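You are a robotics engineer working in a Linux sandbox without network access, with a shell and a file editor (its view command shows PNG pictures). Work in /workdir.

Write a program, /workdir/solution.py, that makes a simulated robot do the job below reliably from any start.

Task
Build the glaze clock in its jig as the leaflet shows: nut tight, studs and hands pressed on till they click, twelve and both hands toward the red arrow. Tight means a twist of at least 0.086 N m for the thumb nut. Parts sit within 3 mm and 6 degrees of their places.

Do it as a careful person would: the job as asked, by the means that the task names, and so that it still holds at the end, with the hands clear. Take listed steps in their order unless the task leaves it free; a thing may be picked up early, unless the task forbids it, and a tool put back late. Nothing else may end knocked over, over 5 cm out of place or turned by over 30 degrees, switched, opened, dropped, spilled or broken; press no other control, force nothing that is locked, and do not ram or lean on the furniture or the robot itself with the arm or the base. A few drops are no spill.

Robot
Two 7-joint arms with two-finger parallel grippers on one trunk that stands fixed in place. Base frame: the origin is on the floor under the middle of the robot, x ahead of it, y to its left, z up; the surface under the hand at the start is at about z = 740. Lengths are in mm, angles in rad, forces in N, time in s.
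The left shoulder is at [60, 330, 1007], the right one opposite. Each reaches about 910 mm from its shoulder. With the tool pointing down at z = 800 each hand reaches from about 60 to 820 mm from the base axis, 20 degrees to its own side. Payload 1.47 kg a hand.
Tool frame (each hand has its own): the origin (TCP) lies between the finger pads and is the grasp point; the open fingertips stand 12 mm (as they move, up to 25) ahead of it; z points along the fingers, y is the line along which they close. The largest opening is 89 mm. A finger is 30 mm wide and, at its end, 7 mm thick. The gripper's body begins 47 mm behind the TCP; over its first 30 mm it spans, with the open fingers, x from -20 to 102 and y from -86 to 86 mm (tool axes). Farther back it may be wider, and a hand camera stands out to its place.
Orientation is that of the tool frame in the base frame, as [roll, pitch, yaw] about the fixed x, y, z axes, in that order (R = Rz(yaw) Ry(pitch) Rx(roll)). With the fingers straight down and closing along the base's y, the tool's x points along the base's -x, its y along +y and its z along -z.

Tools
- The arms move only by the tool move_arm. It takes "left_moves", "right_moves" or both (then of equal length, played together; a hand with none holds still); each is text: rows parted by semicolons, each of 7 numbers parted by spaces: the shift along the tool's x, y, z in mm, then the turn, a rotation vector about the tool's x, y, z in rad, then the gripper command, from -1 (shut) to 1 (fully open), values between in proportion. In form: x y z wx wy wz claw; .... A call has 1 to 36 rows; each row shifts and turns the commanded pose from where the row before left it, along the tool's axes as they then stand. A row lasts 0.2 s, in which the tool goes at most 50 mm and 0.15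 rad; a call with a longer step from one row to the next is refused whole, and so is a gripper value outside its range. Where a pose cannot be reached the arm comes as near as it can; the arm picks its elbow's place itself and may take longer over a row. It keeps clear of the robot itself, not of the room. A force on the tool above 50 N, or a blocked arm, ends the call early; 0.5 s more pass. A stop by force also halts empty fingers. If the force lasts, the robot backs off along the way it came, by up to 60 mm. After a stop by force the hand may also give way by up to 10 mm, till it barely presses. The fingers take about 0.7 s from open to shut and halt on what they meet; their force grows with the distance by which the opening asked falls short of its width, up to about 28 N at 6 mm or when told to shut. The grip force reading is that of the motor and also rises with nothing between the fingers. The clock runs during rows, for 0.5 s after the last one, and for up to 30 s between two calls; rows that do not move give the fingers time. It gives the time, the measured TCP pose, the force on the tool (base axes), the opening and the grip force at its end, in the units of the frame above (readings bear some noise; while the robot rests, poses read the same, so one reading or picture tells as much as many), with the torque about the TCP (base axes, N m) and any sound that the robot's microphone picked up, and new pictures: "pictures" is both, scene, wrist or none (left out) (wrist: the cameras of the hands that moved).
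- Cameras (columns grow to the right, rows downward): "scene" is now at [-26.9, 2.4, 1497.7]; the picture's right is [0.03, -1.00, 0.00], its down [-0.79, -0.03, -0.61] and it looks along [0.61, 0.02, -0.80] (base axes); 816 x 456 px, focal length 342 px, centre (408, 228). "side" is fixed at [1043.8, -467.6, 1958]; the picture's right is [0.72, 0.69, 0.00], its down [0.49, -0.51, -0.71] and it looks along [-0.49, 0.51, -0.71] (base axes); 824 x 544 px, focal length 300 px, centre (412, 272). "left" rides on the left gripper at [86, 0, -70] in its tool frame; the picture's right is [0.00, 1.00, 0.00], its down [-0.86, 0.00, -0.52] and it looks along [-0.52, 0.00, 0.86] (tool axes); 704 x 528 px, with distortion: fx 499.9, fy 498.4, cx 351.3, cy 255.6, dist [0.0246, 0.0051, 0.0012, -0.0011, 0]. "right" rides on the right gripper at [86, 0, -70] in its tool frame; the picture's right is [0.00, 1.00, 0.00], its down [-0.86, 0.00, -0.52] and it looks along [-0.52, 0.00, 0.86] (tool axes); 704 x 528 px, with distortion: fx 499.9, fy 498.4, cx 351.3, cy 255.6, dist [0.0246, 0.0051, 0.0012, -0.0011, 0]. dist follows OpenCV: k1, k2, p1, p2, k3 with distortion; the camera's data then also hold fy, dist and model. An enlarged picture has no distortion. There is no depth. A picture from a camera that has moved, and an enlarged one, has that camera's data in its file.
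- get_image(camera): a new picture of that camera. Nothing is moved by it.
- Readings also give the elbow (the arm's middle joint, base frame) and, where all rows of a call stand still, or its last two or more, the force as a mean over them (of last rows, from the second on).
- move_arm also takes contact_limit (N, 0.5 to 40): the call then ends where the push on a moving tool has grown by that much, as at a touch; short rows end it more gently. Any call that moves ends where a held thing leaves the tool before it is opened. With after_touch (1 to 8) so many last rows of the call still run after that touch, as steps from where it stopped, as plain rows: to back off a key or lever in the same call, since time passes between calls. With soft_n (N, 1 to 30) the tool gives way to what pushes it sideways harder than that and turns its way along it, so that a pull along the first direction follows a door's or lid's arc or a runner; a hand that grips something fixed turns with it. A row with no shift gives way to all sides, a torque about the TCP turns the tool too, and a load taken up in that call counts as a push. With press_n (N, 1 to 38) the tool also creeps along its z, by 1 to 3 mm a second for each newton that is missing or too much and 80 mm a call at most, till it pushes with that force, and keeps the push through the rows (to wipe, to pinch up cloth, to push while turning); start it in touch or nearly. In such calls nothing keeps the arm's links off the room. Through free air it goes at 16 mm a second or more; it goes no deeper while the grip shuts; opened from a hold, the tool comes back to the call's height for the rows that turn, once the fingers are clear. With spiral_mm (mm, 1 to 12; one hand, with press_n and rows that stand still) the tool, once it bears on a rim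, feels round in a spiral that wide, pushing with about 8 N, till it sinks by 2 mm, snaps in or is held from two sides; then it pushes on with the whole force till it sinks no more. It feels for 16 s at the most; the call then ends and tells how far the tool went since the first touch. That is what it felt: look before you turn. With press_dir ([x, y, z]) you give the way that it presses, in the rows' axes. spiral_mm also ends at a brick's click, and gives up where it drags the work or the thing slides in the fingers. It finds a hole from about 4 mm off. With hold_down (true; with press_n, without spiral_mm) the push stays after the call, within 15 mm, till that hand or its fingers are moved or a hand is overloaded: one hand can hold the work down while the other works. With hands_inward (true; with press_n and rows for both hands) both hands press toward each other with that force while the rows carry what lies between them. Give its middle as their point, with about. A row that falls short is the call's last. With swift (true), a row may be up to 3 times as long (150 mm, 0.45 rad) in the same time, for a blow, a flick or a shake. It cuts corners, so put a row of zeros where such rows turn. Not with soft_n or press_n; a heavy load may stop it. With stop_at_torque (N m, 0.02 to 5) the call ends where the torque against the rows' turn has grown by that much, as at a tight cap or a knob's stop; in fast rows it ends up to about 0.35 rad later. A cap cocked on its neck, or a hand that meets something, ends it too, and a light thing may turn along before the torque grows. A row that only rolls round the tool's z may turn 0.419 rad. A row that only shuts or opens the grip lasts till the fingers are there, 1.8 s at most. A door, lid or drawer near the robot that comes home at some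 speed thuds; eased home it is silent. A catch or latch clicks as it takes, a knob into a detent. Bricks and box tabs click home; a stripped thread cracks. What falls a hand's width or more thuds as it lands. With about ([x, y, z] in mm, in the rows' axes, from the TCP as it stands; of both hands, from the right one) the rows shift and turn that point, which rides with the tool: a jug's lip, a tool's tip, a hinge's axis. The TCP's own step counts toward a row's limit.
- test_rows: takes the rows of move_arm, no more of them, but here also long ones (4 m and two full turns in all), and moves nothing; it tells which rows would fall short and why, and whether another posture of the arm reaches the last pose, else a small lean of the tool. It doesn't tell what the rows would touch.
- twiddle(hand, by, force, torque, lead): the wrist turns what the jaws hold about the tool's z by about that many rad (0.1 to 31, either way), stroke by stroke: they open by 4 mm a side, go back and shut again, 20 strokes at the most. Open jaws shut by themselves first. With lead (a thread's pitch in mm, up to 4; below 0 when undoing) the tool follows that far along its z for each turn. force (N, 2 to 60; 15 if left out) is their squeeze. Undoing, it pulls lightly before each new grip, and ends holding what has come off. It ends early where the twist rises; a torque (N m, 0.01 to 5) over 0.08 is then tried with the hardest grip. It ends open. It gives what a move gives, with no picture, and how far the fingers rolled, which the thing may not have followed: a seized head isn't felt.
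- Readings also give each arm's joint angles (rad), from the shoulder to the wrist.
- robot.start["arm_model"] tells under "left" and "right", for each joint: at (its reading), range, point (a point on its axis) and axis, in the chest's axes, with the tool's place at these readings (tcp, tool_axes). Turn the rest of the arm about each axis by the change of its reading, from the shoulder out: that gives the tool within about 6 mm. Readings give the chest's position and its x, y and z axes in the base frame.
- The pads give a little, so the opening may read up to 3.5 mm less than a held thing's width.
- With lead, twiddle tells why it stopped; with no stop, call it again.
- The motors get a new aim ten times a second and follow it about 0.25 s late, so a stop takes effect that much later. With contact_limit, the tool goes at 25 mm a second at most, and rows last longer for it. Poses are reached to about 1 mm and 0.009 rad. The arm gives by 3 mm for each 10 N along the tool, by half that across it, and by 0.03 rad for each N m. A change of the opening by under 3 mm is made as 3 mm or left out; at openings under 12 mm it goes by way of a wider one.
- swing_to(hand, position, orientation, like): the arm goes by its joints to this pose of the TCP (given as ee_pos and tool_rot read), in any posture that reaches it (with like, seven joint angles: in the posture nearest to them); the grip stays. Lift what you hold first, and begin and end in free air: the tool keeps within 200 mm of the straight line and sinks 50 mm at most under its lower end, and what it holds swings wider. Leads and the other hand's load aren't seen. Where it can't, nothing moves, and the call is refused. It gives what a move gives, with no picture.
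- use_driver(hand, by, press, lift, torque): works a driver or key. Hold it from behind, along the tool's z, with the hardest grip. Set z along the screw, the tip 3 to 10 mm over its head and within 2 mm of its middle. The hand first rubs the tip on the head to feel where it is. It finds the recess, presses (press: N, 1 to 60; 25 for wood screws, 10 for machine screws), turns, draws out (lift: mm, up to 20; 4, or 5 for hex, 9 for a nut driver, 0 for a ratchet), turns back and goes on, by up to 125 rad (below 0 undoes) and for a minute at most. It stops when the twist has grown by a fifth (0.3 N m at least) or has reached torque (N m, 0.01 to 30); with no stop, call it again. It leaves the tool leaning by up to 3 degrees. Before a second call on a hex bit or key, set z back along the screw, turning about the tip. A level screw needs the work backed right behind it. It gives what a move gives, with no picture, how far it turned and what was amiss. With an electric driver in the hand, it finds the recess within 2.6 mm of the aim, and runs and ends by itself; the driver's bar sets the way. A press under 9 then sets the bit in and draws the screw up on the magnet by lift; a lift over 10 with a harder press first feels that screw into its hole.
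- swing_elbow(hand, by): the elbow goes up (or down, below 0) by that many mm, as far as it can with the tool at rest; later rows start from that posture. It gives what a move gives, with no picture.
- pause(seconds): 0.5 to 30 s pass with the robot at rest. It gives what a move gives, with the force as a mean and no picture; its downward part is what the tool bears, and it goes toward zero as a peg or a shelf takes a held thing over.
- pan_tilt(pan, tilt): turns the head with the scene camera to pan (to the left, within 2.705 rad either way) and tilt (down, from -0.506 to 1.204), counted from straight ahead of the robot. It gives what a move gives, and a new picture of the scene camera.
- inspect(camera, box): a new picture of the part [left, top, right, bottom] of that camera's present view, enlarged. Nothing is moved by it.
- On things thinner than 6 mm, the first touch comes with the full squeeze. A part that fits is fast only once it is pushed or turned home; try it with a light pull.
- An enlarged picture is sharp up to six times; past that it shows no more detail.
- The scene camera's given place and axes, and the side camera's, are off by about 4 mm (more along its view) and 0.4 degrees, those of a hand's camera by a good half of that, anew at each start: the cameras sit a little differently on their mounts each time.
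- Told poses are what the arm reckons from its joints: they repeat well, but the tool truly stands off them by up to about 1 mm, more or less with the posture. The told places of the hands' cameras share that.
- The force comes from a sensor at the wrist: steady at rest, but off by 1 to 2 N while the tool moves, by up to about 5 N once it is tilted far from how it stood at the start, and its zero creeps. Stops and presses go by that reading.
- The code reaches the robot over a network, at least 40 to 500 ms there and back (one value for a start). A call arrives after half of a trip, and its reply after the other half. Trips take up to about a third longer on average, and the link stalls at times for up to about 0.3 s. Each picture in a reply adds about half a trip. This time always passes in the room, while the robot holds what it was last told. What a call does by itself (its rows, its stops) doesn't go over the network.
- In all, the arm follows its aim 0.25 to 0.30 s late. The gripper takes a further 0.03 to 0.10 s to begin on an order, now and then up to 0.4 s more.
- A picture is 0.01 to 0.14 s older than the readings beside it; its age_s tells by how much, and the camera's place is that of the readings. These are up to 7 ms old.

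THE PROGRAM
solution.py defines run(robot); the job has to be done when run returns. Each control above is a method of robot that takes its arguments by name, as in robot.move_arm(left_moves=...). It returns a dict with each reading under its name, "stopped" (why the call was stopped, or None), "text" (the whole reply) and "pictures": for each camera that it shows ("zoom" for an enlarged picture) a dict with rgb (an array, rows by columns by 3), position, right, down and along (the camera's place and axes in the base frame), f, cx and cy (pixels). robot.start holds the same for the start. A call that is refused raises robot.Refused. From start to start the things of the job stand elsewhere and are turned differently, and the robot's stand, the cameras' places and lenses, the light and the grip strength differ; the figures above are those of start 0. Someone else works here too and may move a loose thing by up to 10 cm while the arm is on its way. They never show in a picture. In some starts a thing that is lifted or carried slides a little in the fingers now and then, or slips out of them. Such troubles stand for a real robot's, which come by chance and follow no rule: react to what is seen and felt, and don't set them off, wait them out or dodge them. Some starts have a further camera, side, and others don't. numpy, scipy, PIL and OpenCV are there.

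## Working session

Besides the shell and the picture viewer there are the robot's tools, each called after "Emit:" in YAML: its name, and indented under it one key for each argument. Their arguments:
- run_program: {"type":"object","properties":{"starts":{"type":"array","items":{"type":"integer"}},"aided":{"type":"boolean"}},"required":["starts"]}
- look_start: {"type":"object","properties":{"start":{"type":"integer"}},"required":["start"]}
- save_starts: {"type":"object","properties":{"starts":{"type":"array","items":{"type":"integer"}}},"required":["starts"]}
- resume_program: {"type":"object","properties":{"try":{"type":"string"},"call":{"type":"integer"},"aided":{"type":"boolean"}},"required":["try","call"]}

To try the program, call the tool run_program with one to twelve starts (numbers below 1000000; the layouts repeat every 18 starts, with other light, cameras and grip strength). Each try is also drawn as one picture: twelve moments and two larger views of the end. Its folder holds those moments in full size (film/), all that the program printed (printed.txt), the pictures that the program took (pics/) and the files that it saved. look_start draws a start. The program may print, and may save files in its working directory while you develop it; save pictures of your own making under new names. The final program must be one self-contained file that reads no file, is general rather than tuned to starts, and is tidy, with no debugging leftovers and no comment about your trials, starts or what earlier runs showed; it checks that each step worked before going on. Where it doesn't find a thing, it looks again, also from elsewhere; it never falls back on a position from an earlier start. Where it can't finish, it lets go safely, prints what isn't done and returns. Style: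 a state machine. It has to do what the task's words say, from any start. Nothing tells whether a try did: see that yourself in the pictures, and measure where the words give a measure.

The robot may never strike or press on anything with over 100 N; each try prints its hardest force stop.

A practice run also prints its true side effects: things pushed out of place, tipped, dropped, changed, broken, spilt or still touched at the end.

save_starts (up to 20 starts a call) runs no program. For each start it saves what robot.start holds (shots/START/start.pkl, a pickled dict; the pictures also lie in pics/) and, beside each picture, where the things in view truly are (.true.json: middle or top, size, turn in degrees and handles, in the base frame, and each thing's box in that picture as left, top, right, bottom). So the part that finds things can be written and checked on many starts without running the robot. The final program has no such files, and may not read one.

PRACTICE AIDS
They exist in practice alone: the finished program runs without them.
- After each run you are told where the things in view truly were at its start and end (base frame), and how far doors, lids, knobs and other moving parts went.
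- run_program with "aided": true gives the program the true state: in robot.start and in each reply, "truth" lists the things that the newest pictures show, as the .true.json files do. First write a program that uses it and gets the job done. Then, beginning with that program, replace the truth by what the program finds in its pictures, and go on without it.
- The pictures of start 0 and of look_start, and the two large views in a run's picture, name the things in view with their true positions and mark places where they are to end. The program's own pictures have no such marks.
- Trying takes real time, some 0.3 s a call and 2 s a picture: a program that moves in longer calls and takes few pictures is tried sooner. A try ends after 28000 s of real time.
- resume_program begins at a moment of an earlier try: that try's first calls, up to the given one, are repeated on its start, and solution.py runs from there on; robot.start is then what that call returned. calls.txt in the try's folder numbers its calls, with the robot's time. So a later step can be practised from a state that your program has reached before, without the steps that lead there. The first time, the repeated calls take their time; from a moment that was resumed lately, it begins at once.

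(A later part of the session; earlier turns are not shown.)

```bash
cd /workdir && cat src/00_head.py src/40_parts.py
```

```text
"""Builds the glaze clock in its jig, as a state machine.

Lengths are in mm and angles in rad.  A pose is a 4 x 4 matrix in the base frame.
"""
import copy
import math
from collections import Counter
from contextlib import suppress
from dataclasses import dataclass
from enum import Enum, auto
from itertools import combinations, product

import cv2
import numpy as np
from scipy.optimize import linear_sum_assignment
from scipy.spatial.transform import Rotation

# --------------------------------------------------------------------------
# The things of the job: their shapes, and how to find them in pictures
# --------------------------------------------------------------------------

TABLE_Z = 740.0
HERE = np.eye(4)


@dataclass
class Sighting:
    """Where a picture shows a part, and how surely, from 0 to 1."""
    frame: np.ndarray = None
    merit: float = 0.0


def surest(sightings):
    return max(sightings, key=lambda sighting: sighting.merit)


@dataclass(eq=False)
class Board:
    """A wooden board on the table, with its frame in the middle of its top."""
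    name: str
    half_x: float
    half_y: float
    thickness: float
    marks: tuple = ()         # more of its template
    standing: tuple = ()      # (x, y, half width, height) of what stands on it

    def template(self):
        return [("wood", grid(self.half_x - 5, self.half_y - 5, 36), 1.0),
                ("table", border(self.half_x + 13, self.half_y + 7, 25), 0.7), *self.marks]

    def outline(self, eye):
        top = Solid(HERE, self.half_x - 0.3, self.half_y - 0.3, 4, -1, -0.5)
        return hull_outline(eye, top.hull(), 8)

    def solids(self, frame):
        return [Solid(frame, self.half_x, self.half_y, 4, -self.thickness, 0)] + [
            Solid(frame @ pose((x, y, 0)), half, half, 6, 0, height)
            for x, y, half, height in self.standing]

    def find(self, plan, yaws, allowed=True):
        frame, score = plan.match(self.template(), yaws, 4, allowed)
        frame = pose(plan.views[0].slide(place(frame), TABLE_Z + self.thickness), frame[:3, :3])
        fit = fit_outline(plan.views, frame, self.outline, [8, 8, 0, 0, 0, .12], [10, 6, 3, 2], 1.0)
        return fit.frame if score > 0.6 else None


POCKET_DEPTH = 15.0
POST_X, POST_YS, POST_HEIGHT = -20, (69, 23, -23, -69), 8.0
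JIG = Board("jig", 110, 75, 12, (("red", [(93, -5), (93, 5), (97, 0)], 0.4),),
            ((0, 0, 38, POCKET_DEPTH), *[(x, y, 7, 16) for x in (-50, 50) for y in (-50, 50)]))
RACK = Board("rack", 41, 111, 12)
TRAY = Board("tray", 40, 94, 10, (("dark", [(-5, -23), (5, -23), (-5, -69), (10, -69)], 0.2),),
             tuple((POST_X, y, 6, POST_HEIGHT + 4) for y in POST_YS))
BOARDS = (JIG, RACK, TRAY)


CASE_HALF, CASE_HEIGHT = 28.0, 16.0
BUSH_RADIUS, BUSH_TOP = 4.0, 33.0
PIPE_RADIUS, PIPE_TOP = 2.65, 42.0
PIN_RADIUS, PIN_TOP = 1.5, 50.0


class Movement:
    """Its frame lies under its shaft, with x toward the hanger."""
    name = "movement"
    caught = 4.0          # it stops lower than this over its seat once it has found its way in
    askew = 0.5           # how far it may tip in the fingers and still be set there
    play = (2, 2, 1.5, .03, .03, .08)         # how it may shift and turn in the fingers
    proof = (0.6, 0.04)   # the share and the gain in closeness with which a fit shows a slip
    template = [("case", grid(23, 23, 12), 1.0), ("case", border(36, 36, 12), -0.8)]
    case = Solid(HERE, CASE_HALF, CASE_HALF, 6, 0.5, CASE_HEIGHT - 0.5).hull()
    hanger = np.array(list(product((CASE_HALF, 45), (-10.2, 10.2), (3.6, 5.4))))
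    stages = ((BUSH_RADIUS, CASE_HEIGHT, BUSH_TOP - 1), (PIPE_RADIUS, BUSH_TOP + 1, PIPE_TOP - 1),
              (PIN_RADIUS, PIPE_TOP + 1, PIN_TOP - 1))
    lettering = np.array([(x, y, CASE_HEIGHT) for x in (-19.5, -18, -16.5) for y in range(-18, 19)])

    def body(self, eye):
        """The case, and the straight sides of the bush, the pipe and the pin."""
        shaft = joined([hull_outline(eye, turned_points([(radius, low), (radius, high)]), 1.2)
                        for radius, low, high in self.stages])
        return joined([hull_outline(eye, self.case, 3), chosen(shaft, np.abs(shaft[1][:, 2]) > 0.9)])

    def outline(self, eye):
        """The body, and as much of the hanger as the case does not hide."""
        hanger = joined([hull_outline(eye, self.hanger, 2), circle((38, 0, 4.5), 4, 10)])
        at_top = hanger[0] + (eye - hanger[0]) * (CASE_HEIGHT - 4.5) / max(eye[2] - 4.5, CASE_HEIGHT)
        return joined([self.body(eye),
                       chosen(hanger, np.minimum(hanger[0][:, 0], at_top[:, 0]) > CASE_HALF + 2)])

    def solids(self, frame):
        return [Solid(frame, CASE_HALF, CASE_HALF, 6, 0, CASE_HEIGHT),
                Solid(frame @ pose(37 * X), 9, 10, 0, 0, CASE_HEIGHT),
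                cylinder(frame, BUSH_RADIUS, 0, PIN_TOP)]

    def spot(self, views, low, high, floor, allowed):
        plan = Plan(views, low, high, floor + CASE_HEIGHT - 3, 2.0)
        top, score = plan.match(self.template, all_yaws(6)[:15], 2.0, allowed(plan))
        return pose(at_height(place(top), floor), top[:3, :3]) if score > 0.5 else None

    def fit_resting(self, view, frame):
        """It lies level or, failing that, high up or askew on other things."""
        level = fit_outline([view], frame, self.body, [4, 4, .5, 0, 0, .1], [5, 3, 2, 1, 0.5])
        if level.share > 0.65:
            return level
        spread, top = [4, 4, 8, .12, .12, .1], apply(frame, CASE_HEIGHT * Z)
        fits = []
        for up, lean in product((0, 13, 26, 39), (np.zeros(3), *ring(0.2, 6), *ring(0.42, 10))):
            rotation = turn(lean) @ frame[:3, :3]
            guess = pose(view.slide(top, top[2] + up) - CASE_HEIGHT * rotation[:, 2], rotation)
            fits.append(fit_outline([view], guess, self.body, spread, [6, 4, 2.5, 1.5], 0.8))
        askew = best_fit(fit_outline([view], fit.frame, self.body, spread, [2, 1, 0.5])
                         for fit in sorted(fits, key=lambda fit: -fit.share)[:5])
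        return askew if askew.share > level.share + 0.12 else level

    def measure(self, view, frame):
        """The lettering on the case lies opposite the hanger."""
        def brightness(frame):
            shade = view.colours(apply(frame, self.lettering)).min(1).reshape(3, -1).max(0)
            return np.sort(shade)[:-10].mean()

        fit = self.fit_resting(view, frame)
        turns = [fit.frame @ flat_pose((0, 0, 0), yaw) for yaw in all_yaws(90)]
        return Sighting(max(turns, key=brightness), fit.share)


DIAL_THICKNESS = 6.4
RIM_INSIDE, RIM_OUTSIDE, RIM_TOP = 78.0, 86.0, 13.6
HOLE_CIRCLE, RING_RADIUS = 61.0, 12.5
HOLES = np.array([HOLE_CIRCLE * toward(-hour * math.tau / 12) for hour in range(12)])


class Face:
    """Its frame lies in the middle of its dial, with x toward the twelve."""
    name = "face"
    caught, askew, proof = 5.0, 0.6, (0.6, 0.04)
    play = (2, 2, 6, .08, .08, .03)
    template = [(colour, ring(9, 4, hole), 1.0) for colour, hole in zip(HOURS, HOLES)]
    rings = joined([circle(hole, RING_RADIUS, 20) for hole in HOLES])

    def outline(self, eye):
        """The coloured rings, as far as the rim does not hide them."""
        at_rim = self.rings[0] + (eye - self.rings[0]) * RIM_TOP / max(eye[2], RIM_TOP + 1)
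        return chosen(self.rings, np.hypot(at_rim[:, 0], at_rim[:, 1]) < RIM_INSIDE - 1.5)

    def solids(self, frame):
        return [cylinder(frame, RIM_OUTSIDE, -DIAL_THICKNESS, 0),
                cylinder(frame, RIM_OUTSIDE, 0, RIM_TOP, RIM_INSIDE)]

    def spot(self, views, low, high, floor, allowed):
        plan = Plan(views, low, high, floor + DIAL_THICKNESS, 2.5)
        frame, score = plan.match(self.template, all_yaws(5), 2.5, allowed(plan))
        return frame if score > 0.35 else None

    @staticmethod
    def poses_from_blots(view, layers):
        """The poses over the table that any three blots of the rings' colours allow."""
        blots = []
        for hour, layer in enumerate(layers):
            _, _, stats, middles = cv2.connectedComponentsWithStats(np.uint8(layer > 0.5))
            areas = stats[1:, cv2.CC_STAT_AREA]
            blots += [(hour, 2 * middles[1 + blot] + 1) for blot in np.argsort(-areas)[:2]
                      if areas[blot] > 60 and HOURS[hour] != "white"]
        for three in combinations(blots, 3):
            hours, middles = map(list, zip(*three))
            if len(set(hours)) == 3:
                yield from (frame for frame in view.poses_from(HOLES[hours], middles)
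                            if frame[2, 2] > 0.5 and -25 < frame[2, 3] - TABLE_Z < 130)

    def fit_anyhow(self, view, guesses=()):
        """Finds it in a near picture by its colours, wherever it is and however it is tilted."""
        pixels = np.stack(np.meshgrid(*[np.arange(1.0, size, 2) for size in view.size]), -1)
        tones, shown = Tones(view.balanced(pixels)), view.shows(pixels)
        layers = [np.float32(hour_layer(tones, colour) * shown) for colour in HOURS]
        frames = [*guesses, *self.poses_from_blots(view, layers)]
        if not frames:
            return best_fit([])
        marks = view.project([apply(frame, HOLES[:, None] + ring(9, 6)) for frame in frames])
        merit = sum((view.sample(marks[:, hour] / 2, layer) * view.shows(marks[:, hour])).sum(1)
                    for hour, layer in enumerate(layers))
        fits = [fit_outline([view], frames[best], self.outline, [5, 5, 12, .1, .1, .1],
                            [5, 4, 3, 2, 1, 0.5]) for best in np.argsort(-merit)[:6]]
        return best_fit(fit for fit in fits if fit.seen > 55)

    def see(self, view):
        """If it lies nearly flat on the table, it is taken to lie quite so."""
        fit = self.fit_anyhow(view)
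        if fit.share and abs(fit.frame[2, 3] - TABLE_Z - DIAL_THICKNESS) < 3 and fit.frame[2, 2] > 0.9995:
            flat = flat_pose(view.slide(place(fit.frame), TABLE_Z + DIAL_THICKNESS), yaw_of(fit.frame))
            fit = fit_outline([view], flat, self.outline, [4, 4, .5, 0, 0, .1], [2, 1, 0.5])
        return Sighting(fit.frame, fit.share)


MOVEMENT, FACE = Movement(), Face()
SHAFT_STAGES = ((BUSH_RADIUS, 0, 10.0), (PIPE_RADIUS, 11, 19.3), (PIN_RADIUS, 20, 27.3))


def shaft_outline(eye, lowest):
    """The shaft, from that height over the dial on."""
    parts = []
    for stage, (radius, low, high) in enumerate(SHAFT_STAGES):
        low = max(low, lowest)
        if high > low + 3:
            outline = hull_outline(eye, turned_points([(radius, low), (radius, high)]), 0.6)
            keep = outline[0][:, 2] > low + 0.5
            for radius, low, high in SHAFT_STAGES[stage + 1:]:
                keep &= ~behind(outline[0], eye, radius + 0.6, low - 1, high)
            parts.append(chosen(outline, keep))
    return joined(parts)


def fit_shaft(view, frame, lowest):
    return fit_outline([view], frame, lambda eye: shaft_outline(eye, lowest), [1, 1, 0, 0, 0, 0],
                       [2, 1, 0.5, 0.3])


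STUD_RADIUS, STUD_TOP = 8.0, 15.0
PEG_RADIUS, PEG_LENGTH = 3.4, 5.6
HEAD_POINTS = turned_points([(8, 0), (7.8, 10.5), (7.4, 12), (6.2, 13.6), (4.4, 14.5), (2, 15)])
PEG_POINTS = turned_points([(2.3, -PEG_LENGTH), (PEG_RADIUS, -3.8), (PEG_RADIUS, 0)], 16)
STUD_POINTS = np.concatenate([HEAD_POINTS, PEG_POINTS])
STUD_MIDDLE = 6.8 * Z
LYING = math.radians(91.5)
PEG_DOWN = np.diag([1.0, -1.0, -1.0])         # a stud's axes in a tool that points to its peg


def head_outline(eye):
    return hull_outline(eye, HEAD_POINTS, 1.0)


def resting_stud(view, middle, yaw, tilt, floor):
    """A stud that touches the floor, with the middle of its head in line of sight with a point."""
    rotation = turn(yaw * Z) @ turn(tilt * Y)
    lowest = ((STUD_POINTS - STUD_MIDDLE) @ rotation[2]).min()
    return pose(view.slide(middle, floor - lowest) - rotation @ STUD_MIDDLE, rotation)


class StudPatch:
    """The pixels round a stud, to judge how well a pose of it explains them."""

    def __init__(self, view, middle, colour):
        self.view = view
        self.step = view.scale(middle) / 2
        self.first = view.project(middle) - 36 * self.step
        span = np.arange(73) * self.step
        pixels = self.first + np.stack(np.meshgrid(span, span), -1)
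        tones, shown = Tones(view.balanced(pixels)), view.shows(pixels)
        head, table = hour_layer(tones, colour), tones.bare_table()
        self.head = (head - 0.25 - 0.5 * table) * shown
        grey = tones.chance("grey", BACKGROUND + tuple(c for c in HOURS if c != "white"))
        self.peg = self.head if colour == "white" else 2 * (grey - 0.35) * shown

    def region(self, frame, points):
        cells = (self.view.project(apply(frame, points)) - self.first) / self.step
        hull = cv2.convexHull(np.rint(16 * cells).astype(np.int32))
        return cv2.fillConvexPoly(np.zeros(self.head.shape, np.uint8), hull, 1, shift=4) > 0

    def score(self, frame):
        head, peg = self.region(frame, HEAD_POINTS), self.region(frame, PEG_POINTS)
        if apply(inverse(frame), place(self.view.camera))[2] < 0:
            head &= ~peg
        else:
            peg &= ~head
        return (self.head[head].sum() + self.peg[peg].sum()) / 700


class Stud:
    """Its frame lies in its shoulder, with z from the peg to the dome."""
    caught, askew, proof = 4.0, 0.13, (0.85, 0.19)
    play = (2, .3, 1, 0, .04, 0)
    bulk = STUD_POINTS

    def __init__(self, hour):
        self.colour, self.hole = HOURS[hour], HOLES[hour]
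        self.name = self.colour + " stud"

    def outline(self, eye):
        head, peg = head_outline(eye), hull_outline(eye, PEG_POINTS, 0.7)
        peg = chosen(peg, (peg[0][:, 2] < -0.4) & ~behind(peg[0], eye, STUD_RADIUS + 0.4, 0, 12))
        hidden = behind(head[0], eye, PEG_RADIUS + 0.7, -PEG_LENGTH, 0.4)
        return joined([chosen(head, ~hidden), peg])

    def solids(self, frame):
        return [cylinder(frame, STUD_RADIUS, 0, STUD_TOP - 1),
                cylinder(frame, PEG_RADIUS, -PEG_LENGTH, 0)]

    def fit_seated(self, view, seat):
        return fit_outline([view], seat, head_outline, [.3, .3, 3, 0, 0, 0], [3, 2, 1, 0.5])

    def fit(self, view, middle, floor):
        """Its pose where it rests about there, and a score for that; lying is the likeliest."""
        patch = StudPatch(view, middle, self.colour)
        results = []
        for tilt, step, tries in ((LYING, 15, 4), (0.8, 30, 1), (2.0, 20, 2), (2.6, 30, 2),
                                  (3.1, 360, 1)):
            lying = tilt == LYING
            spread = [0, 2, 2, .3, 0, 0] if lying else [2, 2, 2, .3, .2, 0]
            guesses = [resting_stud(view, middle, yaw, tilt, floor) for yaw in all_yaws(step)]
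            for frame in sorted(guesses, key=patch.score, reverse=True)[:tries]:
                for reaches in ([2.5, 2, 1.5], [1.2, 0.8, 0.5]):
                    fit = fit_outline([view], frame, self.outline, spread, reaches)
                    axis = fit.frame[:3, 2]
                    frame = resting_stud(view, apply(fit.frame, STUD_MIDDLE), heading(axis),
                                         LYING if lying else angle_between(axis, Z), floor)
                results.append((frame, patch.score(frame) + 0.6 * fit.share + 0.07 * lying))
        return max(results, key=lambda result: result[1])


STUDS = tuple(Stud(hour) for hour in range(12))


def spot_studs(plan, studs, allowed, possible):
    """Gives each of these studs the spot that suits its colour best, and no spot to two.

    allowed marks the cells that may show a stud, possible those where its middle may lie.
    """
    scores = [plan.spots(hour_layer(plan.tones, stud.colour) * plan.seen * allowed, 7, 11, 15)
              * possible for stud in studs]
    peaks = [peak for score in scores for peak in plan.peaks(score, 4, 14)]
    spots = []
    for point, _ in sorted(peaks, key=lambda peak: -peak[1]):
        if all(flat_distance(point, spot) > 11 for spot in spots):
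            spots.append(point)
    near = np.ones((5, 5), np.uint8)
    merit = np.array([cv2.dilate(score, near)[plan.index(spots)] for score in scores])
    rows, columns = linear_sum_assignment(-np.log(np.maximum(merit, 0.25)))
    return [(studs[row], spots[column], merit[row, column]) for row, column in zip(rows, columns)]


BLADE_HEIGHT = 2.5


@dataclass(eq=False)
class Fitting:
    """A part that goes onto the shaft; its frame lies under its hub, with x along a blade."""
    name: str
    radius: float
    height: float
    hole: float           # radius of the hole in its top
    tips: float           # height of the fingertips over its underside when it is held
    seat: float           # height of its place over the dial
    caught: float         # it stops lower than this over its place once the shaft is in its hole
    mouth: float = 0.0    # radius of the hole in its underside, if that is wider
    blade: tuple = ()     # (distance from the hub's middle, half width)
    askew, proof = 0.3, (0.75, 0.13)

    @property
    def bulk(self):
        return turned_points([(self.radius, 0), (self.radius, self.height)])

    def outline(self, eye):
        hub = hull_outline(eye, self.bulk, 1.2)
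        if self.hole and unit(eye)[2] > 0.3:
            return joined([hub, circle(self.height * Z, self.hole, 14)])
        if not self.blade:
            return hub
        blade = hull_outline(eye, np.array([(x, side * half, BLADE_HEIGHT) for x, half in self.blade
                                            for side in (-1, 1)]), 1.5)
        return joined([chosen(hub, (hub[0][:, 0] < 0) | (np.abs(hub[0][:, 1]) > 3)),
                       chosen(blade, (blade[0][:, 0] > self.radius + 2)
                              & ~behind(blade[0], eye, self.radius + 1, 0, self.height))])

    def solids(self, frame):
        solids = [cylinder(frame, self.radius, 0, self.height)]
        if self.blade:
            half = self.blade[-1][0] / 2
            solids.append(Solid(frame @ pose(half * X), half, 4, 4, 1, BLADE_HEIGHT + 0.5))
        return solids

    @property
    def play(self):
        return 1.5, .3, .7, 0, .03, .05 if self.blade else 0

    @property
    def template(self):
        """It suits the part whichever way up that lies."""
        paint = "hand" if self.blade else "brass"
        hub = ring(0.72 * self.radius, 8)
        if self.hole:
            hub = list(product((-0.72 * self.radius, 0.72 * self.radius), (-2.5, 0, 2.5)))
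        parts = [(paint, hub, 1.0), (paint, ring(self.radius + 4, 12), -0.8)]
        if self.blade:
            along = np.linspace(14, self.blade[-1][0] - 8, 5)
            parts += [(paint, [(x, 0) for x in along], 0.6),
                      (paint, [(x, y) for x in along for y in (-9, 9)], -0.5)]
        return parts

    def turned_over(self, frame):
        return frame @ pose(self.height * Z, turn(math.pi * X))

    def spot(self, views, low, high, floor, allowed):
        """It is likeliest to stand upright, but may have fallen on its side or its back."""
        plan = Plan(views, low, high, floor + self.height / 2, 1.5)
        found, score = plan.match(self.template, all_yaws(6 if self.mouth else 360), 1.2,
                                  allowed(plan))
        if score < 0.45:
            return None

        def resting(roll):
            lean = 0.09 * abs(math.sin(roll)) if self.blade else 0.0
            rotation = found[:3, :3] @ turn(lean * Y) @ turn(roll * X)
            origin = place(found) - self.height / 2 * rotation[:, 2]
            frame = pose(at_height(origin, floor - (self.bulk @ rotation[2]).min()), rotation)
            return self.measure(views[0], frame)

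        if not self.mouth:
            return resting(0).frame
        on_foot, on_back = resting(0), resting(math.pi)
        on_side = surest([resting(math.pi / 2), resting(-math.pi / 2)])
        if on_side.merit > max(on_foot.merit + 0.08, on_back.merit):
            return on_side.frame
        return (on_back if self.shows_mouth(views[0], on_back.frame) else on_foot).frame

    def shows_mouth(self, view, frame):
        hub = fit_outline([view], frame, lambda eye: hull_outline(eye, self.bulk, 1.2),
                          [2, 2, 0, 0, 0, 0], [2, 1, 0.5])
        mouth = fit_outline([view], hub.frame, lambda eye: circle(0 * Z, self.mouth, 16),
                            [.2, .2, 0, 0, 0, 0], [0.4])
        return mouth.share > 0.3

    def measure(self, view, frame):
        turning = 0.1 if self.blade else 0.3 if abs(frame[2, 2]) < 0.7 else 0
        fit = fit_outline([view], frame, self.outline, [3, 3, 0, 0, 0, turning], [4, 2, 1, 0.5],
                          axes=np.eye(3))
        return Sighting(fit.frame, fit.share)

    def fit_seated(self, view, seat):
        """It may sit on its seat, or be caught higher up the shaft."""
        fits = [fit_outline([view], lifted(seat, up), self.outline,
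                            [.3, .3, 3, 0, 0, .1 if self.blade else 0], [3, 2, 1, 0.5])
                for up in (0, 5, 10)]
        return fits[0] if fits[0].share > 0.55 else best_fit(fits)


WASHER = Fitting("washer", 12, 2, 0, -2.2, 0, 5.5)
NUT = Fitting("nut", 9.6, 8, 4.2, 1.5, 2, 7.3, 5.15)
HOUR_HAND = Fitting("hour hand", 6.5, 8, 0, 1.5, 11, 4.5, 4.1, ((4, 2), (23, 4.5), (34, 0)))
MINUTE_HAND = Fitting("minute hand", 6.5, 10, 0, 1.5, 20, 4, 3.15, ((4, 1.7), (35, 3), (50, 0)))
HANDS = (HOUR_HAND, MINUTE_HAND)
FITTINGS = (WASHER, NUT, *HANDS)

LEAFLET_ORDER = (MOVEMENT, FACE, WASHER, NUT, *STUDS, *HANDS)
```

```bash
cd /workdir && cat src/80_job.py
```

```text
# --------------------------------------------------------------------------
# The job, as a state machine
# --------------------------------------------------------------------------

NUT_PITCH = 1.0
NUT_TORQUE = 0.13                 # N m; safely over what counts as tight
SETBACKS_FOR_A_PART = 9
STEPS_FOR_A_PART = 80
TROUBLES = (Setback, ArithmeticError, LookupError, ValueError, cv2.error)   # or a useless picture


class State(Enum):
    PREPARE = auto()
    SURVEY = auto()
    NEXT_PART = auto()
    LOCATE = auto()
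    SEARCH = auto()
    TAKE_LARGE_PART = auto()
    TAKE_FITTING = auto()
    TAKE_STUD = auto()
    NUDGE_STUD = auto()
    HAND_OVER = auto()
    SET_ON = auto()
    TURN_FACE = auto()
    TIGHTEN_NUT = auto()
    PRESS_HOME = auto()
    PUSH_HOME = auto()
    CHECK_MOVEMENT = auto()
    CHECK_FACE = auto()
    CHECK_PART = auto()
    INSPECT = auto()
    RECOVER = auto()
    PUT_DOWN = auto()
    FINISH = auto()
    DONE = auto()


@dataclass
class Placing:
    """How a part is put in its place."""
    arm: Arm
    seat: np.ndarray
    stance: np.ndarray = None     # the tool's pose as it let go of the part
    fast: bool = False            # whether the part has been felt or heard to go home
    retries: int = 1              # how often it may be set on again without a new grip


class Job:
    """Each state has a method of its name, which does one step and gives the state to follow."""

    def __init__(self, robot):
        self.robot = robot
        self.crew = Handlers(robot)
        self.bench = self.crew.bench
        self.placer, self.picker = self.crew.arms
        self.part = None              # the part that is being worked on
        self.searched = False         # whether a search has just turned it up
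        self.nudged = False           # whether it has been nudged since a grip was last tried
        self.placing = None           # how it is put in its place, once that has been chosen
        self.placed = {}              # the placings of the parts that have been let go there
        self.first_places = {}        # where the large parts lay when they were first taken
        self.steps, self.setbacks = Counter(), Counter()
        self.trouble, self.astray = "it took too many tries", []

    def run(self):
        state = State.PREPARE
        while state is not State.DONE:
            self.steps[self.part] += 1
            if self.steps[self.part] == STEPS_FOR_A_PART:
                state = State.RECOVER
            note(f"== {state.name} {self.part.name if self.part else ''}")
            try:
                state = getattr(self, state.name.lower())()
            except TROUBLES as trouble:
                note(f"!! {trouble}" + ("" if isinstance(trouble, Setback) else traceback.format_exc()))
                self.trouble = trouble
                self.setbacks[self.part] += 1
                stuck = self.setbacks[self.part] > SETBACKS_FOR_A_PART + 3
                state = State.PUT_DOWN if stuck else State.RECOVER
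        self.report()

    def report(self):
        left = [part.name for part in LEAFLET_ORDER if part not in self.bench.fitted]
        if left:
            print(f"Not fitted: {', '.join(left)}; {self.trouble}.")
        elif self.astray:
            print(f"All parts are on, but not pointing to the arrow: {', '.join(self.astray)}.")
        else:
            print("The clock is built.")

    # Getting to know the bench

    def prepare(self):
        for arm in self.crew.arms:
            arm.calibrate(self.robot.start["pictures"][arm.side])
        return State.SURVEY

    def survey(self):
        crew, bench = self.crew, self.bench
        for arm in crew.arms:
            arm.swing(lifted(crew.parked(arm), 180))
        views = crew.scene_close_ups()
        plan = Plan(views, *bench.area(), TABLE_Z + 10, 4)
        bench.frames.clear()
        for board in BOARDS:
            frame = board.find(plan, all_yaws(10), ~bench.cover(plan, margin=25))
            if frame is None:
                raise Setback(f"the {board.name} is not in view")
            bench[board] = frame
        bench.take_stock(views)
        told_jig = bench[JIG]
        near = [crew.measure_board(board) for board in reversed(BOARDS)]
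        crew.correct(views, told_jig)
        bench.frames = {board: bench[board] for board in BOARDS}
        bench.take_stock(views)
        for view, board in zip(near, reversed(BOARDS)):
            bench.see_studs(view, place(bench[board]), 170)
        self.placer, self.picker = crew.nearest_first(place(bench[JIG]) + 20 * Y)
        return State.NEXT_PART

    def next_part(self):
        """Follows the leaflet, but first lays aside what is in the way of a large part."""
        bench = self.bench
        self.heed_pops()
        part = next((part for part in LEAFLET_ORDER if part not in bench.fitted), None)
        if part is None:
            return State.INSPECT
        if part is FACE:
            part = next((stud for stud in STUDS if self.in_the_way(stud)), FACE)
        elif part is MOVEMENT and self.in_the_way(FACE):
            part = FACE
        if part is not self.part:
            self.part, self.crew.failed_grips = part, []
        self.placing, self.searched = self.placed.get(part), False
        if self.placing:
            return self.checking()
        if part is NUT and abs(bench.yaw_error(FACE)) > 0.035 and self.steps[NUT] < 12:
            return State.TURN_FACE
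        return State.LOCATE

    def heed_pops(self):
        """Where a pop was heard, the parts that had clicked home no longer count as fast."""
        bench = self.bench
        for arm in self.crew.arms:
            for spot, part in product(arm.pops, (*STUDS, *HANDS)):
                covered = part is HOUR_HAND and MINUTE_HAND in self.placed
                if (part in bench.fitted and not covered
                        and flat_distance(spot, place(bench[part])) < 50):
                    self.placed[part].fast = False
                    bench.fitted.remove(part)
            arm.pops.clear()

    def in_the_way(self, part):
        """Whether the face lies over the jig's pocket, or a stud where the face would cover it."""
        bench = self.bench
        if part not in bench.frames:
            return False
        if part is FACE:
            return flat_distance(place(bench[FACE]), place(bench[JIG])) < RIM_OUTSIDE + 30
        return (self.setbacks[part] < 7 and
                flat_distance(apply(bench[part], STUD_MIDDLE), place(bench[JIG])) < RIM_OUTSIDE + 45)

    def locate(self):
        """Looks closely at the place where the part was last seen."""
        crew, bench, part = self.crew, self.bench, self.part
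        if part not in bench.frames:
            return State.SEARCH
        known = bench[part]
        distance = {MOVEMENT: 220, FACE: 270}.get(part, 175)
        by_picker = part in STUDS and flat_distance(place(known), self.picker.chain.shoulder) < 740
        view = crew.look(place(known), distance, [self.picker, self.placer] if by_picker else None,
                         side=(0, 0, 1.3, -1.3)[self.setbacks[part] % 4] * (part in STUDS))
        seen = Sighting()
        if part is WASHER or part in FITTINGS and not bench.lies_on_floor(part):
            seen = bench.measure_fitting(view, part, known)
        if seen.merit < 0.6:
            seen = bench.see(view, part, place(known), 150 if part is FACE else 115)
        expected = seen.merit and flat_distance(place(seen.frame), place(known)) < 25
        trusted = self.searched or expected and self.setbacks[part] < 2
        if seen.merit < ((0.35 if trusted else 0.7) if part in STUDS else 0.5):
            note("not seen " + part.name, view)
            if self.searched:
                raise Setback(f"the {part.name} does not show from near")
            return State.SEARCH
        if part is NUT and abs(known[2, 2]) < 0.7 and known[:3, 2] @ seen.frame[:3, 2] < -0.7:
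            seen.frame = NUT.turned_over(seen.frame)      # on its side, its two ends look alike
        bench[part] = seen.frame
        note("located " + part.name, view, bench[part], part.outline)
        if part not in STUDS and STUDS[-1] not in bench.fitted:
            bench.see_studs(view, place(bench[part]), 150)
        if part in STUDS:
            return State.TAKE_STUD
        return State.TAKE_FITTING if part in FITTINGS else State.TAKE_LARGE_PART

    def search(self):
        """Looks over the whole table with the hands' cameras, from the last known place outward."""
        crew, bench, part = self.crew, self.bench, self.part
        jig = place(bench[JIG])
        last = place(bench.frames.pop(part)) if part in bench.frames else jig
        shift = 35 * toward(2.4 * self.setbacks[part])
        points = [at_height(jig + shift + (x, y, 0), TABLE_Z + 40) for x in (-130, 50)
                  for y in range(-400, 401, 200)]
        best = Sighting()
        for point in [last, *sorted(points, key=lambda point: flat_distance(point, last))]:
            try:
                view = crew.look(bench.on_floor(point), 310)
            except OutOfReach:
                continue
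            seen = bench.see(view, part, point, 230)
            note(f"search {part.name}", view, seen.frame, part.outline)
            if seen.merit:
                seen.merit -= 0.12 * sum(flat_distance(place(tool), place(seen.frame)) < 25
                                         for tool in crew.failed_grips)
            best = surest([best, seen])
            if best.merit > (0.78 if part in STUDS else 0.6):
                break
        if best.merit < 0.35:
            raise Setback(f"the {part.name} is nowhere to be seen")
        bench[part], self.searched = best.frame, True
        return State.LOCATE

    # Taking the parts

    def take_large_part(self):
        """A face that is taken before its turn goes back to where it first lay."""
        crew, bench, part = self.crew, self.bench, self.part
        first_place = self.first_places.setdefault(part, bench[part])
        early = part is FACE and MOVEMENT not in bench.fitted
        seat = first_place if early else flat_pose(bench.seat(part), yaw_of(bench[JIG]))
        grips = movement_grips if part is MOVEMENT else face_grips
        grip = crew.best_grip(part, grips([self.placer, self.picker], bench[part], seat))
        crew.take(part, grip)
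        if early:
            crew.lay_down(grip.arm, seat @ inverse(grip.arm.load.held), 45, 12)
            return State.NEXT_PART
        self.placing = Placing(grip.arm, seat)
        return State.SET_ON

    def take_fitting(self):
        """One that has fallen over is first righted; a flat washer first goes back on its post."""
        crew, bench, part = self.crew, self.bench, self.part
        frame = bench[part]
        arms, floor = crew.nearest_first(place(frame)), bench.on_floor(place(frame))[2]
        if toppled(frame):
            grip = crew.best_grip(part, toppled_grips(arms, part, frame, floor))
            crew.take(part, grip)
            crew.lay_aside(grip.arm, self.placer)
            return State.NEXT_PART
        pinched = part is WASHER and bench.lies_on_floor(part)
        seat = bench.post(part) if pinched else flat_pose(bench.seat(part), yaw_of(bench[JIG]))
        grip = crew.best_grip(part, fitting_grips(arms, part, frame, seat, floor + 0.3))
        crew.take(part, grip)
        seat = grip.goal @ grip.arm.load.held
        if pinched:
            crew.show_load(grip.arm, seat, 20)
            crew.lay_down(grip.arm, seat @ inverse(grip.arm.load.held), 20, 12)
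            return State.NEXT_PART
        self.placing = Placing(grip.arm, seat)
        return State.SET_ON

    def stud_grip(self, stud):
        """By its peg if its turn has come and that can be done, and else by its head."""
        bench, frame = self.bench, self.bench[stud]
        floor = bench.on_floor(place(frame))[2]
        grips = list(head_grips([self.picker, self.placer], frame, floor))
        if stud is self.part and NUT in bench.fitted and abs(frame[2, 2]) < 0.15:
            grips.append(peg_grip(self.picker, frame, floor))
        return self.crew.best_grip(stud, grips)

    def take_stud(self):
        """Takes the stud by its peg, or first lays it or a stud that hems it in somewhere else."""
        crew, bench, stud = self.crew, self.bench, self.part
        grip = self.stud_grip(stud)
        neighbours = [other for other in bench.loose_studs() if other in bench.frames
                      and 0 < flat_distance(place(bench[other]), place(bench[stud])) < 45]
        for other in neighbours:
            room = grip.room if grip else -6
            if room < 0 and (aside := self.stud_grip(other)) and aside.room > room + 2:
                stud, grip = other, aside
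        if not self.nudged and (grip is None or grip.room < 2 and self.setbacks[self.part]):
            return State.NUDGE_STUD
        self.nudged = False
        crew.take(stud, grip)
        if grip.slide:
            grip.arm.load.held = pose((-FINGER_HALF_WIDTH, 0, grip.arm.load.held[2, 3]),
                                      turn(-math.pi / 2 * Y))
            return State.HAND_OVER
        crew.lay_aside(grip.arm, self.picker)
        return State.NEXT_PART

    def nudge_stud(self):
        self.nudged = True
        self.crew.nudge(self.part)
        return State.NEXT_PART

    def stud_stance(self):
        """The stud's seat, and how the placer has to hold it: clear of the rim, and leaning if far."""
        bench, arm = self.bench, self.placer
        hole = bench.seat(self.part)
        outward = heading(hole - place(bench[FACE]))
        ways = []
        for side, pitch in product((1, -1), (0, 0.06, 0.12, 0.2, 0.3)):
            seat = flat_pose(hole, outward + (side < 0) * math.pi)
            tool = fingers_at(hole + max(4.5 - 14 * pitch, 1.8) * Z, yaw_of(seat), 2 * STUD_RADIUS,
                              side * pitch, side * (5 - 12 * pitch))
            if arm.reaches(tool) and arm.reaches(lifted(tool, 50)):
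                cramped = max(12 - self.crew.room(tool, 22, (FACE, *STUDS)), 0)
                ways.append((strain(arm, tool) + cramped + 20 * pitch, seat, inverse(tool) @ seat))
        if not ways:
            raise Setback(f"the hole for the {self.part.name} is out of reach")
        return min(ways, key=lambda way: way[0])[1:]

    def hand_over(self):
        """The picker offers the head, and the placer takes it from behind, crosswise."""
        crew, picker, placer, stud = self.crew, self.picker, self.placer, self.part
        seat, held = self.stud_stance()
        side = placer.sign
        to_peg, picker_z = unit([0, -side, -1]), unit([0, side, -1])
        spot = place(self.bench[JIG]) + (-30, -side * 135, 70)
        offer = pose((0, 0, 0), np.c_[to_peg, np.cross(picker_z, to_peg), picker_z])
        crew.travel(picker, shifted(offer, spot - apply(offer, place(picker.load.held))))
        crew.check_load(picker)
        frame = pose(place(picker.tool @ picker.load.held),
                     np.c_[X, np.cross(-to_peg, X), -to_peg])
        tool = frame @ inverse(held)
        crew.go(placer, shifted(tool, -80 * to_peg), 44)
        placer.move(shifted(tool, -30 * to_peg), step=CAREFUL)
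        view = placer.view()
        fit = fit_outline([view], frame, head_outline, [2, 2, 1, .05, .05, 0], [4, 2, 1, 0.5])
        note("offered " + stud.name, view, fit, head_outline)
        note(f"      offer change {np.round(place(inverse(frame) @ fit.frame), 2)} {np.round(turn_vector((inverse(frame) @ fit.frame)[:3, :3]), 3)}")
        crew.check_load(picker)
        if fit.share > 0.35:
            tool = fit.frame @ inverse(held)
        placer.move(tool @ pose(-15 * Z), step=CAREFUL, opening=28)
        if placer.feel_to(tool) > 3:
            raise Setback(f"the fingers met the {stud.name} too soon")
        placer.grip(SHUT)
        if not placer.holds(2 * STUD_RADIUS):
            raise Setback(f"the {stud.name} was missed in the air")
        picker.load, placer.load = None, Load(stud, held, frame, 2 * STUD_RADIUS)
        picker.grip(16)
        placer.move(placer.aim @ pose(-25 * Z), step=CAREFUL)
        picker.move(picker.aim @ pose(-50 * Z))
        self.placing = Placing(placer, seat)
        return State.SET_ON

    # Putting a part in its place, and making it fast

    def set_on(self):
        """Holds the part over its place, measures both, and feels it down."""
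        crew, bench, part, placing = self.crew, self.bench, self.part, self.placing
        arm, height = placing.arm, bench.first_touch(part)
        spare = arm.load.margin if part in (MOVEMENT, FACE) else 12
        view = crew.show_load(arm, placing.seat, height + spare)
        if part is MOVEMENT:
            crew.measure_jig(view)
        elif part is not FACE:
            crew.measure_face(view, bench.fitted)
        placing.seat = pose(bench.seat(part), placing.seat[:3, :3])
        arm.clicked = False
        crew.lower(arm, placing.seat, height + (8 if part is FACE else 3))
        if part in (*STUDS, *HANDS):
            return State.PRESS_HOME
        if part is NUT:
            arm.press(4)
            if (arm.tool @ arm.load.held)[2, 3] < placing.seat[2, 3] + 2:
                arm.load.held, placing.retries = NUT.turned_over(arm.load.held), 0
                raise Setback("the nut slides over its thread, so it is upside down")
        self.leave_on_seat(fast=part is not NUT)
        return State.TIGHTEN_NUT if part is NUT else self.checking()

    def leave_on_seat(self, fast):
        """Between studs the fingers open only just enough to come free."""
        placing = self.placed[self.part] = self.placing
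        placing.stance, placing.fast = placing.arm.aim, fast
        self.crew.let_go(placing.arm, 3.2 if self.part in STUDS else 12.0)

    def turn_face(self):
        """Turns the loose face on the shaft by its rim, till its twelve points to the arrow."""
        crew, bench = self.crew, self.bench
        seat = flat_pose(place(bench[FACE]), yaw_of(bench[JIG]))
        grip = crew.best_grip(FACE, face_grips([self.placer, self.picker], bench[FACE], seat))
        tool, arm = crew.shut_on(FACE, grip), grip.arm
        arm.feel_to(pose(place(bench[FACE]), seat[:3, :3]) @ inverse(bench[FACE]) @ tool)
        arm.grip(grip.opening)
        arm.back_off(45 * Z)
        crew.measure_face(crew.look(place(seat), 200, [arm]), bench.fitted)
        return State.NEXT_PART

    def tighten_nut(self):
        """Runs the nut down, two turns at a time, till the twist tells that it is tight."""
        crew, placing = self.crew, self.placing
        middle = place(placing.seat)
        ways = [(arm, fingers_at(middle + 3 * Z, arm.facing(middle), 2 * NUT.radius))
                for arm in (placing.arm, crew.other(placing.arm))]
        arm, tool = next((way for way in ways if way[0].reaches(way[1], 30)), ways[0])
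        placing.arm, placing.stance = arm, tool
        crew.travel(arm, lifted(tool, 35), 2 * NUT.radius + 10)
        for _ in range(7):
            if arm.feel_to(pose(place(tool), arm.aim[:3, :3])) > 3:
                raise Setback("the fingers met something beside the nut")
            reply = arm.call("twiddle", hand=arm.side, by=2 * math.tau, force=15, torque=NUT_TORQUE,
                             lead=NUT_PITCH)
            arm.aim, arm.opening = arm.tool, arm.width
            if "rose to the torque" in reply["text"]:
                placing.fast = True
                arm.back_off(45 * Z)
                return State.CHECK_PART
        raise Setback("the nut does not come tight")

    def press_home(self):
        """Presses the held part in, no harder than it takes to make it click."""
        arm = self.placing.arm
        arm.press_till_click((12, 17, 22))
        note(f"      seat miss {np.round(place(arm.tool @ arm.load.held) - place(self.placing.seat), 2)}")
        self.leave_on_seat(fast=arm.clicked)
        return State.CHECK_PART

    def push_home(self):
        """Pushes on top of a part with the fingertips; on the hour hand they straddle the pin."""
        part, placing = self.part, self.placing
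        top = place(placing.seat) + (STUD_TOP if part in STUDS else part.height) * Z
        opening = 6.0 if part is HOUR_HAND else SHUT
        arm, tool = self.placer, min((fingers_at(top, yaw_of(placing.stance) + flip, opening)
                                      for flip in (0, math.pi)),
                                     key=lambda tool: strain(self.placer, tool))
        if not arm.reaches(lifted(tool, 30)):
            arm, rotation = placing.arm, placing.stance[:3, :3]
            tool = pose(top - tip_ahead(opening) * rotation[:, 2], rotation)
        self.crew.travel(arm, lifted(tool, 30), opening)
        arm.move(lifted(tool, 12), step=CAREFUL)
        arm.clicked = False
        arm.feel_to(lifted(tool, -2), 3)
        note(f"      top at {arm.tool[2, 3] - tool[2, 3]:.1f}")
        arm.press_till_click((20, 26, 32))
        note(f"      top at {arm.tool[2, 3] - tool[2, 3]:.1f}")
        placing.fast = arm.clicked or abs(arm.tool[2, 3] - tool[2, 3]) < 1.5
        arm.back_off(45 * Z)
        return State.CHECK_PART

    # Checking

    def checking(self):
        return {MOVEMENT: State.CHECK_MOVEMENT, FACE: State.CHECK_FACE}.get(self.part,
                                                                            State.CHECK_PART)

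    def accept(self, frame):
        self.bench[self.part] = frame
        self.bench.fitted.append(self.part)
        return State.NEXT_PART

    def reject(self):
        """From here on the part counts as a loose one again."""
        del self.placed[self.part]
        return Setback(f"the {self.part.name} does not sit in its place")

    def check_movement(self):
        crew, arm, seat = self.crew, self.placing.arm, self.placing.seat
        views = [crew.look_aslant(arm, place(seat), roll) for roll in (0.5, -1.0)]
        fit = fit_outline(views, seat, MOVEMENT.outline, [2, 2, 3, 0, 0, .05], [4, 2, 1, 0.5])
        note("seated movement", views[0], fit, MOVEMENT.outline)
        note(f"      off {np.round(place(inverse(seat) @ fit.frame), 2)} {yaw_of(inverse(seat) @ fit.frame):.3f}")
        if fit.share < 0.55 or not lies_near(fit.frame, seat, 3.8, 0.07):
            raise self.reject()
        for view in views:
            self.bench.see_studs(view, place(seat), 150)
        return self.accept(pose(at_height(place(fit.frame), seat[2, 3]), fit.frame[:3, :3]))

    def check_face(self):
        """It has to lie level in its place, with the shaft standing through it."""
        crew, arm, seat = self.crew, self.placing.arm, self.placing.seat
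        views = [crew.look(place(seat), 200, [arm]), crew.look_aslant(arm, place(seat), 0)]
        fit = fit_outline(views, seat, FACE.outline, [2, 2, 4, .05, .05, .05], [5, 3, 2, 1, 0.5])
        note("seated face", views[1], fit, FACE.outline)
        note(f"      off {np.round(place(inverse(seat) @ fit.frame), 2)} {np.round(turn_vector((inverse(seat) @ fit.frame)[:3, :3]), 3)} shaft {fit_shaft(views[1], upright(fit.frame), 0).share:.2f}")
        if fit.share < 0.55 or not lies_near(fit.frame, seat, 3.5, 0.06):
            raise self.reject()
        if fit_shaft(views[1], upright(fit.frame), 0).share < 0.35:
            self.bench.fitted.remove(MOVEMENT)
            raise self.reject()
        return self.accept(upright(fit.frame))

    def check_part(self):
        """Looks whether the part sits on its seat, and goes on only if it is fast there."""
        crew, bench, part, placing = self.crew, self.bench, self.part, self.placing
        crew.travel(placing.arm, lifted(placing.stance, 50), 50)
        view = placing.arm.view()
        bench[part] = placing.seat
        crew.measure_face(view, [*bench.fitted, part])
        seat = placing.seat = pose(bench.seat(part), placing.seat[:3, :3])
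        fit = part.fit_seated(view, seat)
        note("check " + part.name, view, fit, part.outline)
        note(f"      sits {np.round(place(fit.frame) - place(seat), 2)} {yaw_of(inverse(seat) @ fit.frame):.3f}")
        shown, proud = fit.share > 0.45, fit.frame[2, 3] - seat[2, 3]
        if placing.fast and not (shown and proud > (2.5 if part in (WASHER, NUT) else part.caught)):
            return self.accept(pose(place(seat), fit.frame[:3, :3]) if shown else seat)
        placing.fast = False
        if shown and part is not WASHER and proud < part.caught + 1:
            return State.TIGHTEN_NUT if part is NUT else State.PUSH_HOME
        bench[part] = fit.frame if shown else seat
        raise self.reject()

    def inspect(self):
        """A last look at the whole clock."""
        crew, bench = self.crew, self.bench
        view = crew.look(place(bench[FACE]), 220, [self.placer, self.picker])
        note("final", view)
        crew.measure_face(view, bench.fitted)
        self.astray = [part.name for part in (FACE, *HANDS) if abs(bench.yaw_error(part)) > 0.1]
        note(f"      yaw {[round(bench.yaw_error(part), 3) for part in (FACE, *HANDS)]}")
        return State.FINISH

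    # When a step has not worked

    def recover(self):
        """Brings the hands clear; what they still hold is tried again, or else put down."""
        crew, bench = self.crew, self.bench
        for arm in (self.placer, self.picker):
            arm.aim = arm.tool
            if arm.load and arm.empty:
                below = bench.on_floor(place(arm.aim @ arm.load.held))
                bench[arm.load.part], arm.load = pose(below), None
            if not arm.load and arm.opening == SHUT and not arm.empty:
                arm.grip(arm.width + 8)
            if arm.aim[2, 3] < TRAVEL_HEIGHT + 60:
                handing_over = abs(arm.aim[2, 1]) > 0.6
                arm.back_off(40 * (-arm.aim[:3, 2] if handing_over else Z))
        for arm in (self.placer, self.picker):
            if arm.twisted and not arm.load and not crew.other(arm).load:
                crew.park(arm)
        given_up = (self.setbacks[self.part] > SETBACKS_FOR_A_PART
                    or self.steps[self.part] >= STEPS_FOR_A_PART)
        if self.placing and self.placing.arm.load and self.placing.retries and not given_up:
            self.placing.retries -= 1
            return State.SET_ON
        for arm in (self.placer, self.picker):
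            if arm.load and arm.load.part in STUDS:
                crew.lay_aside(arm, self.picker)
            elif arm.load and arm.load.part in FITTINGS and (arm.load.askew
                                                             or toppled(arm.load.source)):
                crew.lay_aside(arm, self.placer)
            elif arm.load:
                crew.lay_down(arm, arm.load.source @ inverse(arm.load.held), 45, 12)
        if given_up:
            return State.FINISH
        return State.SURVEY if self.part is None else State.NEXT_PART

    def put_down(self):
        """The last resort: what a hand still holds is felt straight down, and left where it touches."""
        for arm in self.crew.arms:
            with suppress(*TROUBLES):
                arm.aim = arm.tool
                down = arm.between(arm.aim, lifted(arm.aim, TABLE_Z - arm.aim[2, 3]), FEELING)
                if arm.load and arm.play(down, contact_limit=3)["stopped"]:
                    self.crew.let_go(arm, 12)
        return State.DONE

    def finish(self):
        for arm in self.crew.arms:
            self.crew.park(arm)
        return State.DONE


def run(robot):
    Job(robot).run()
```

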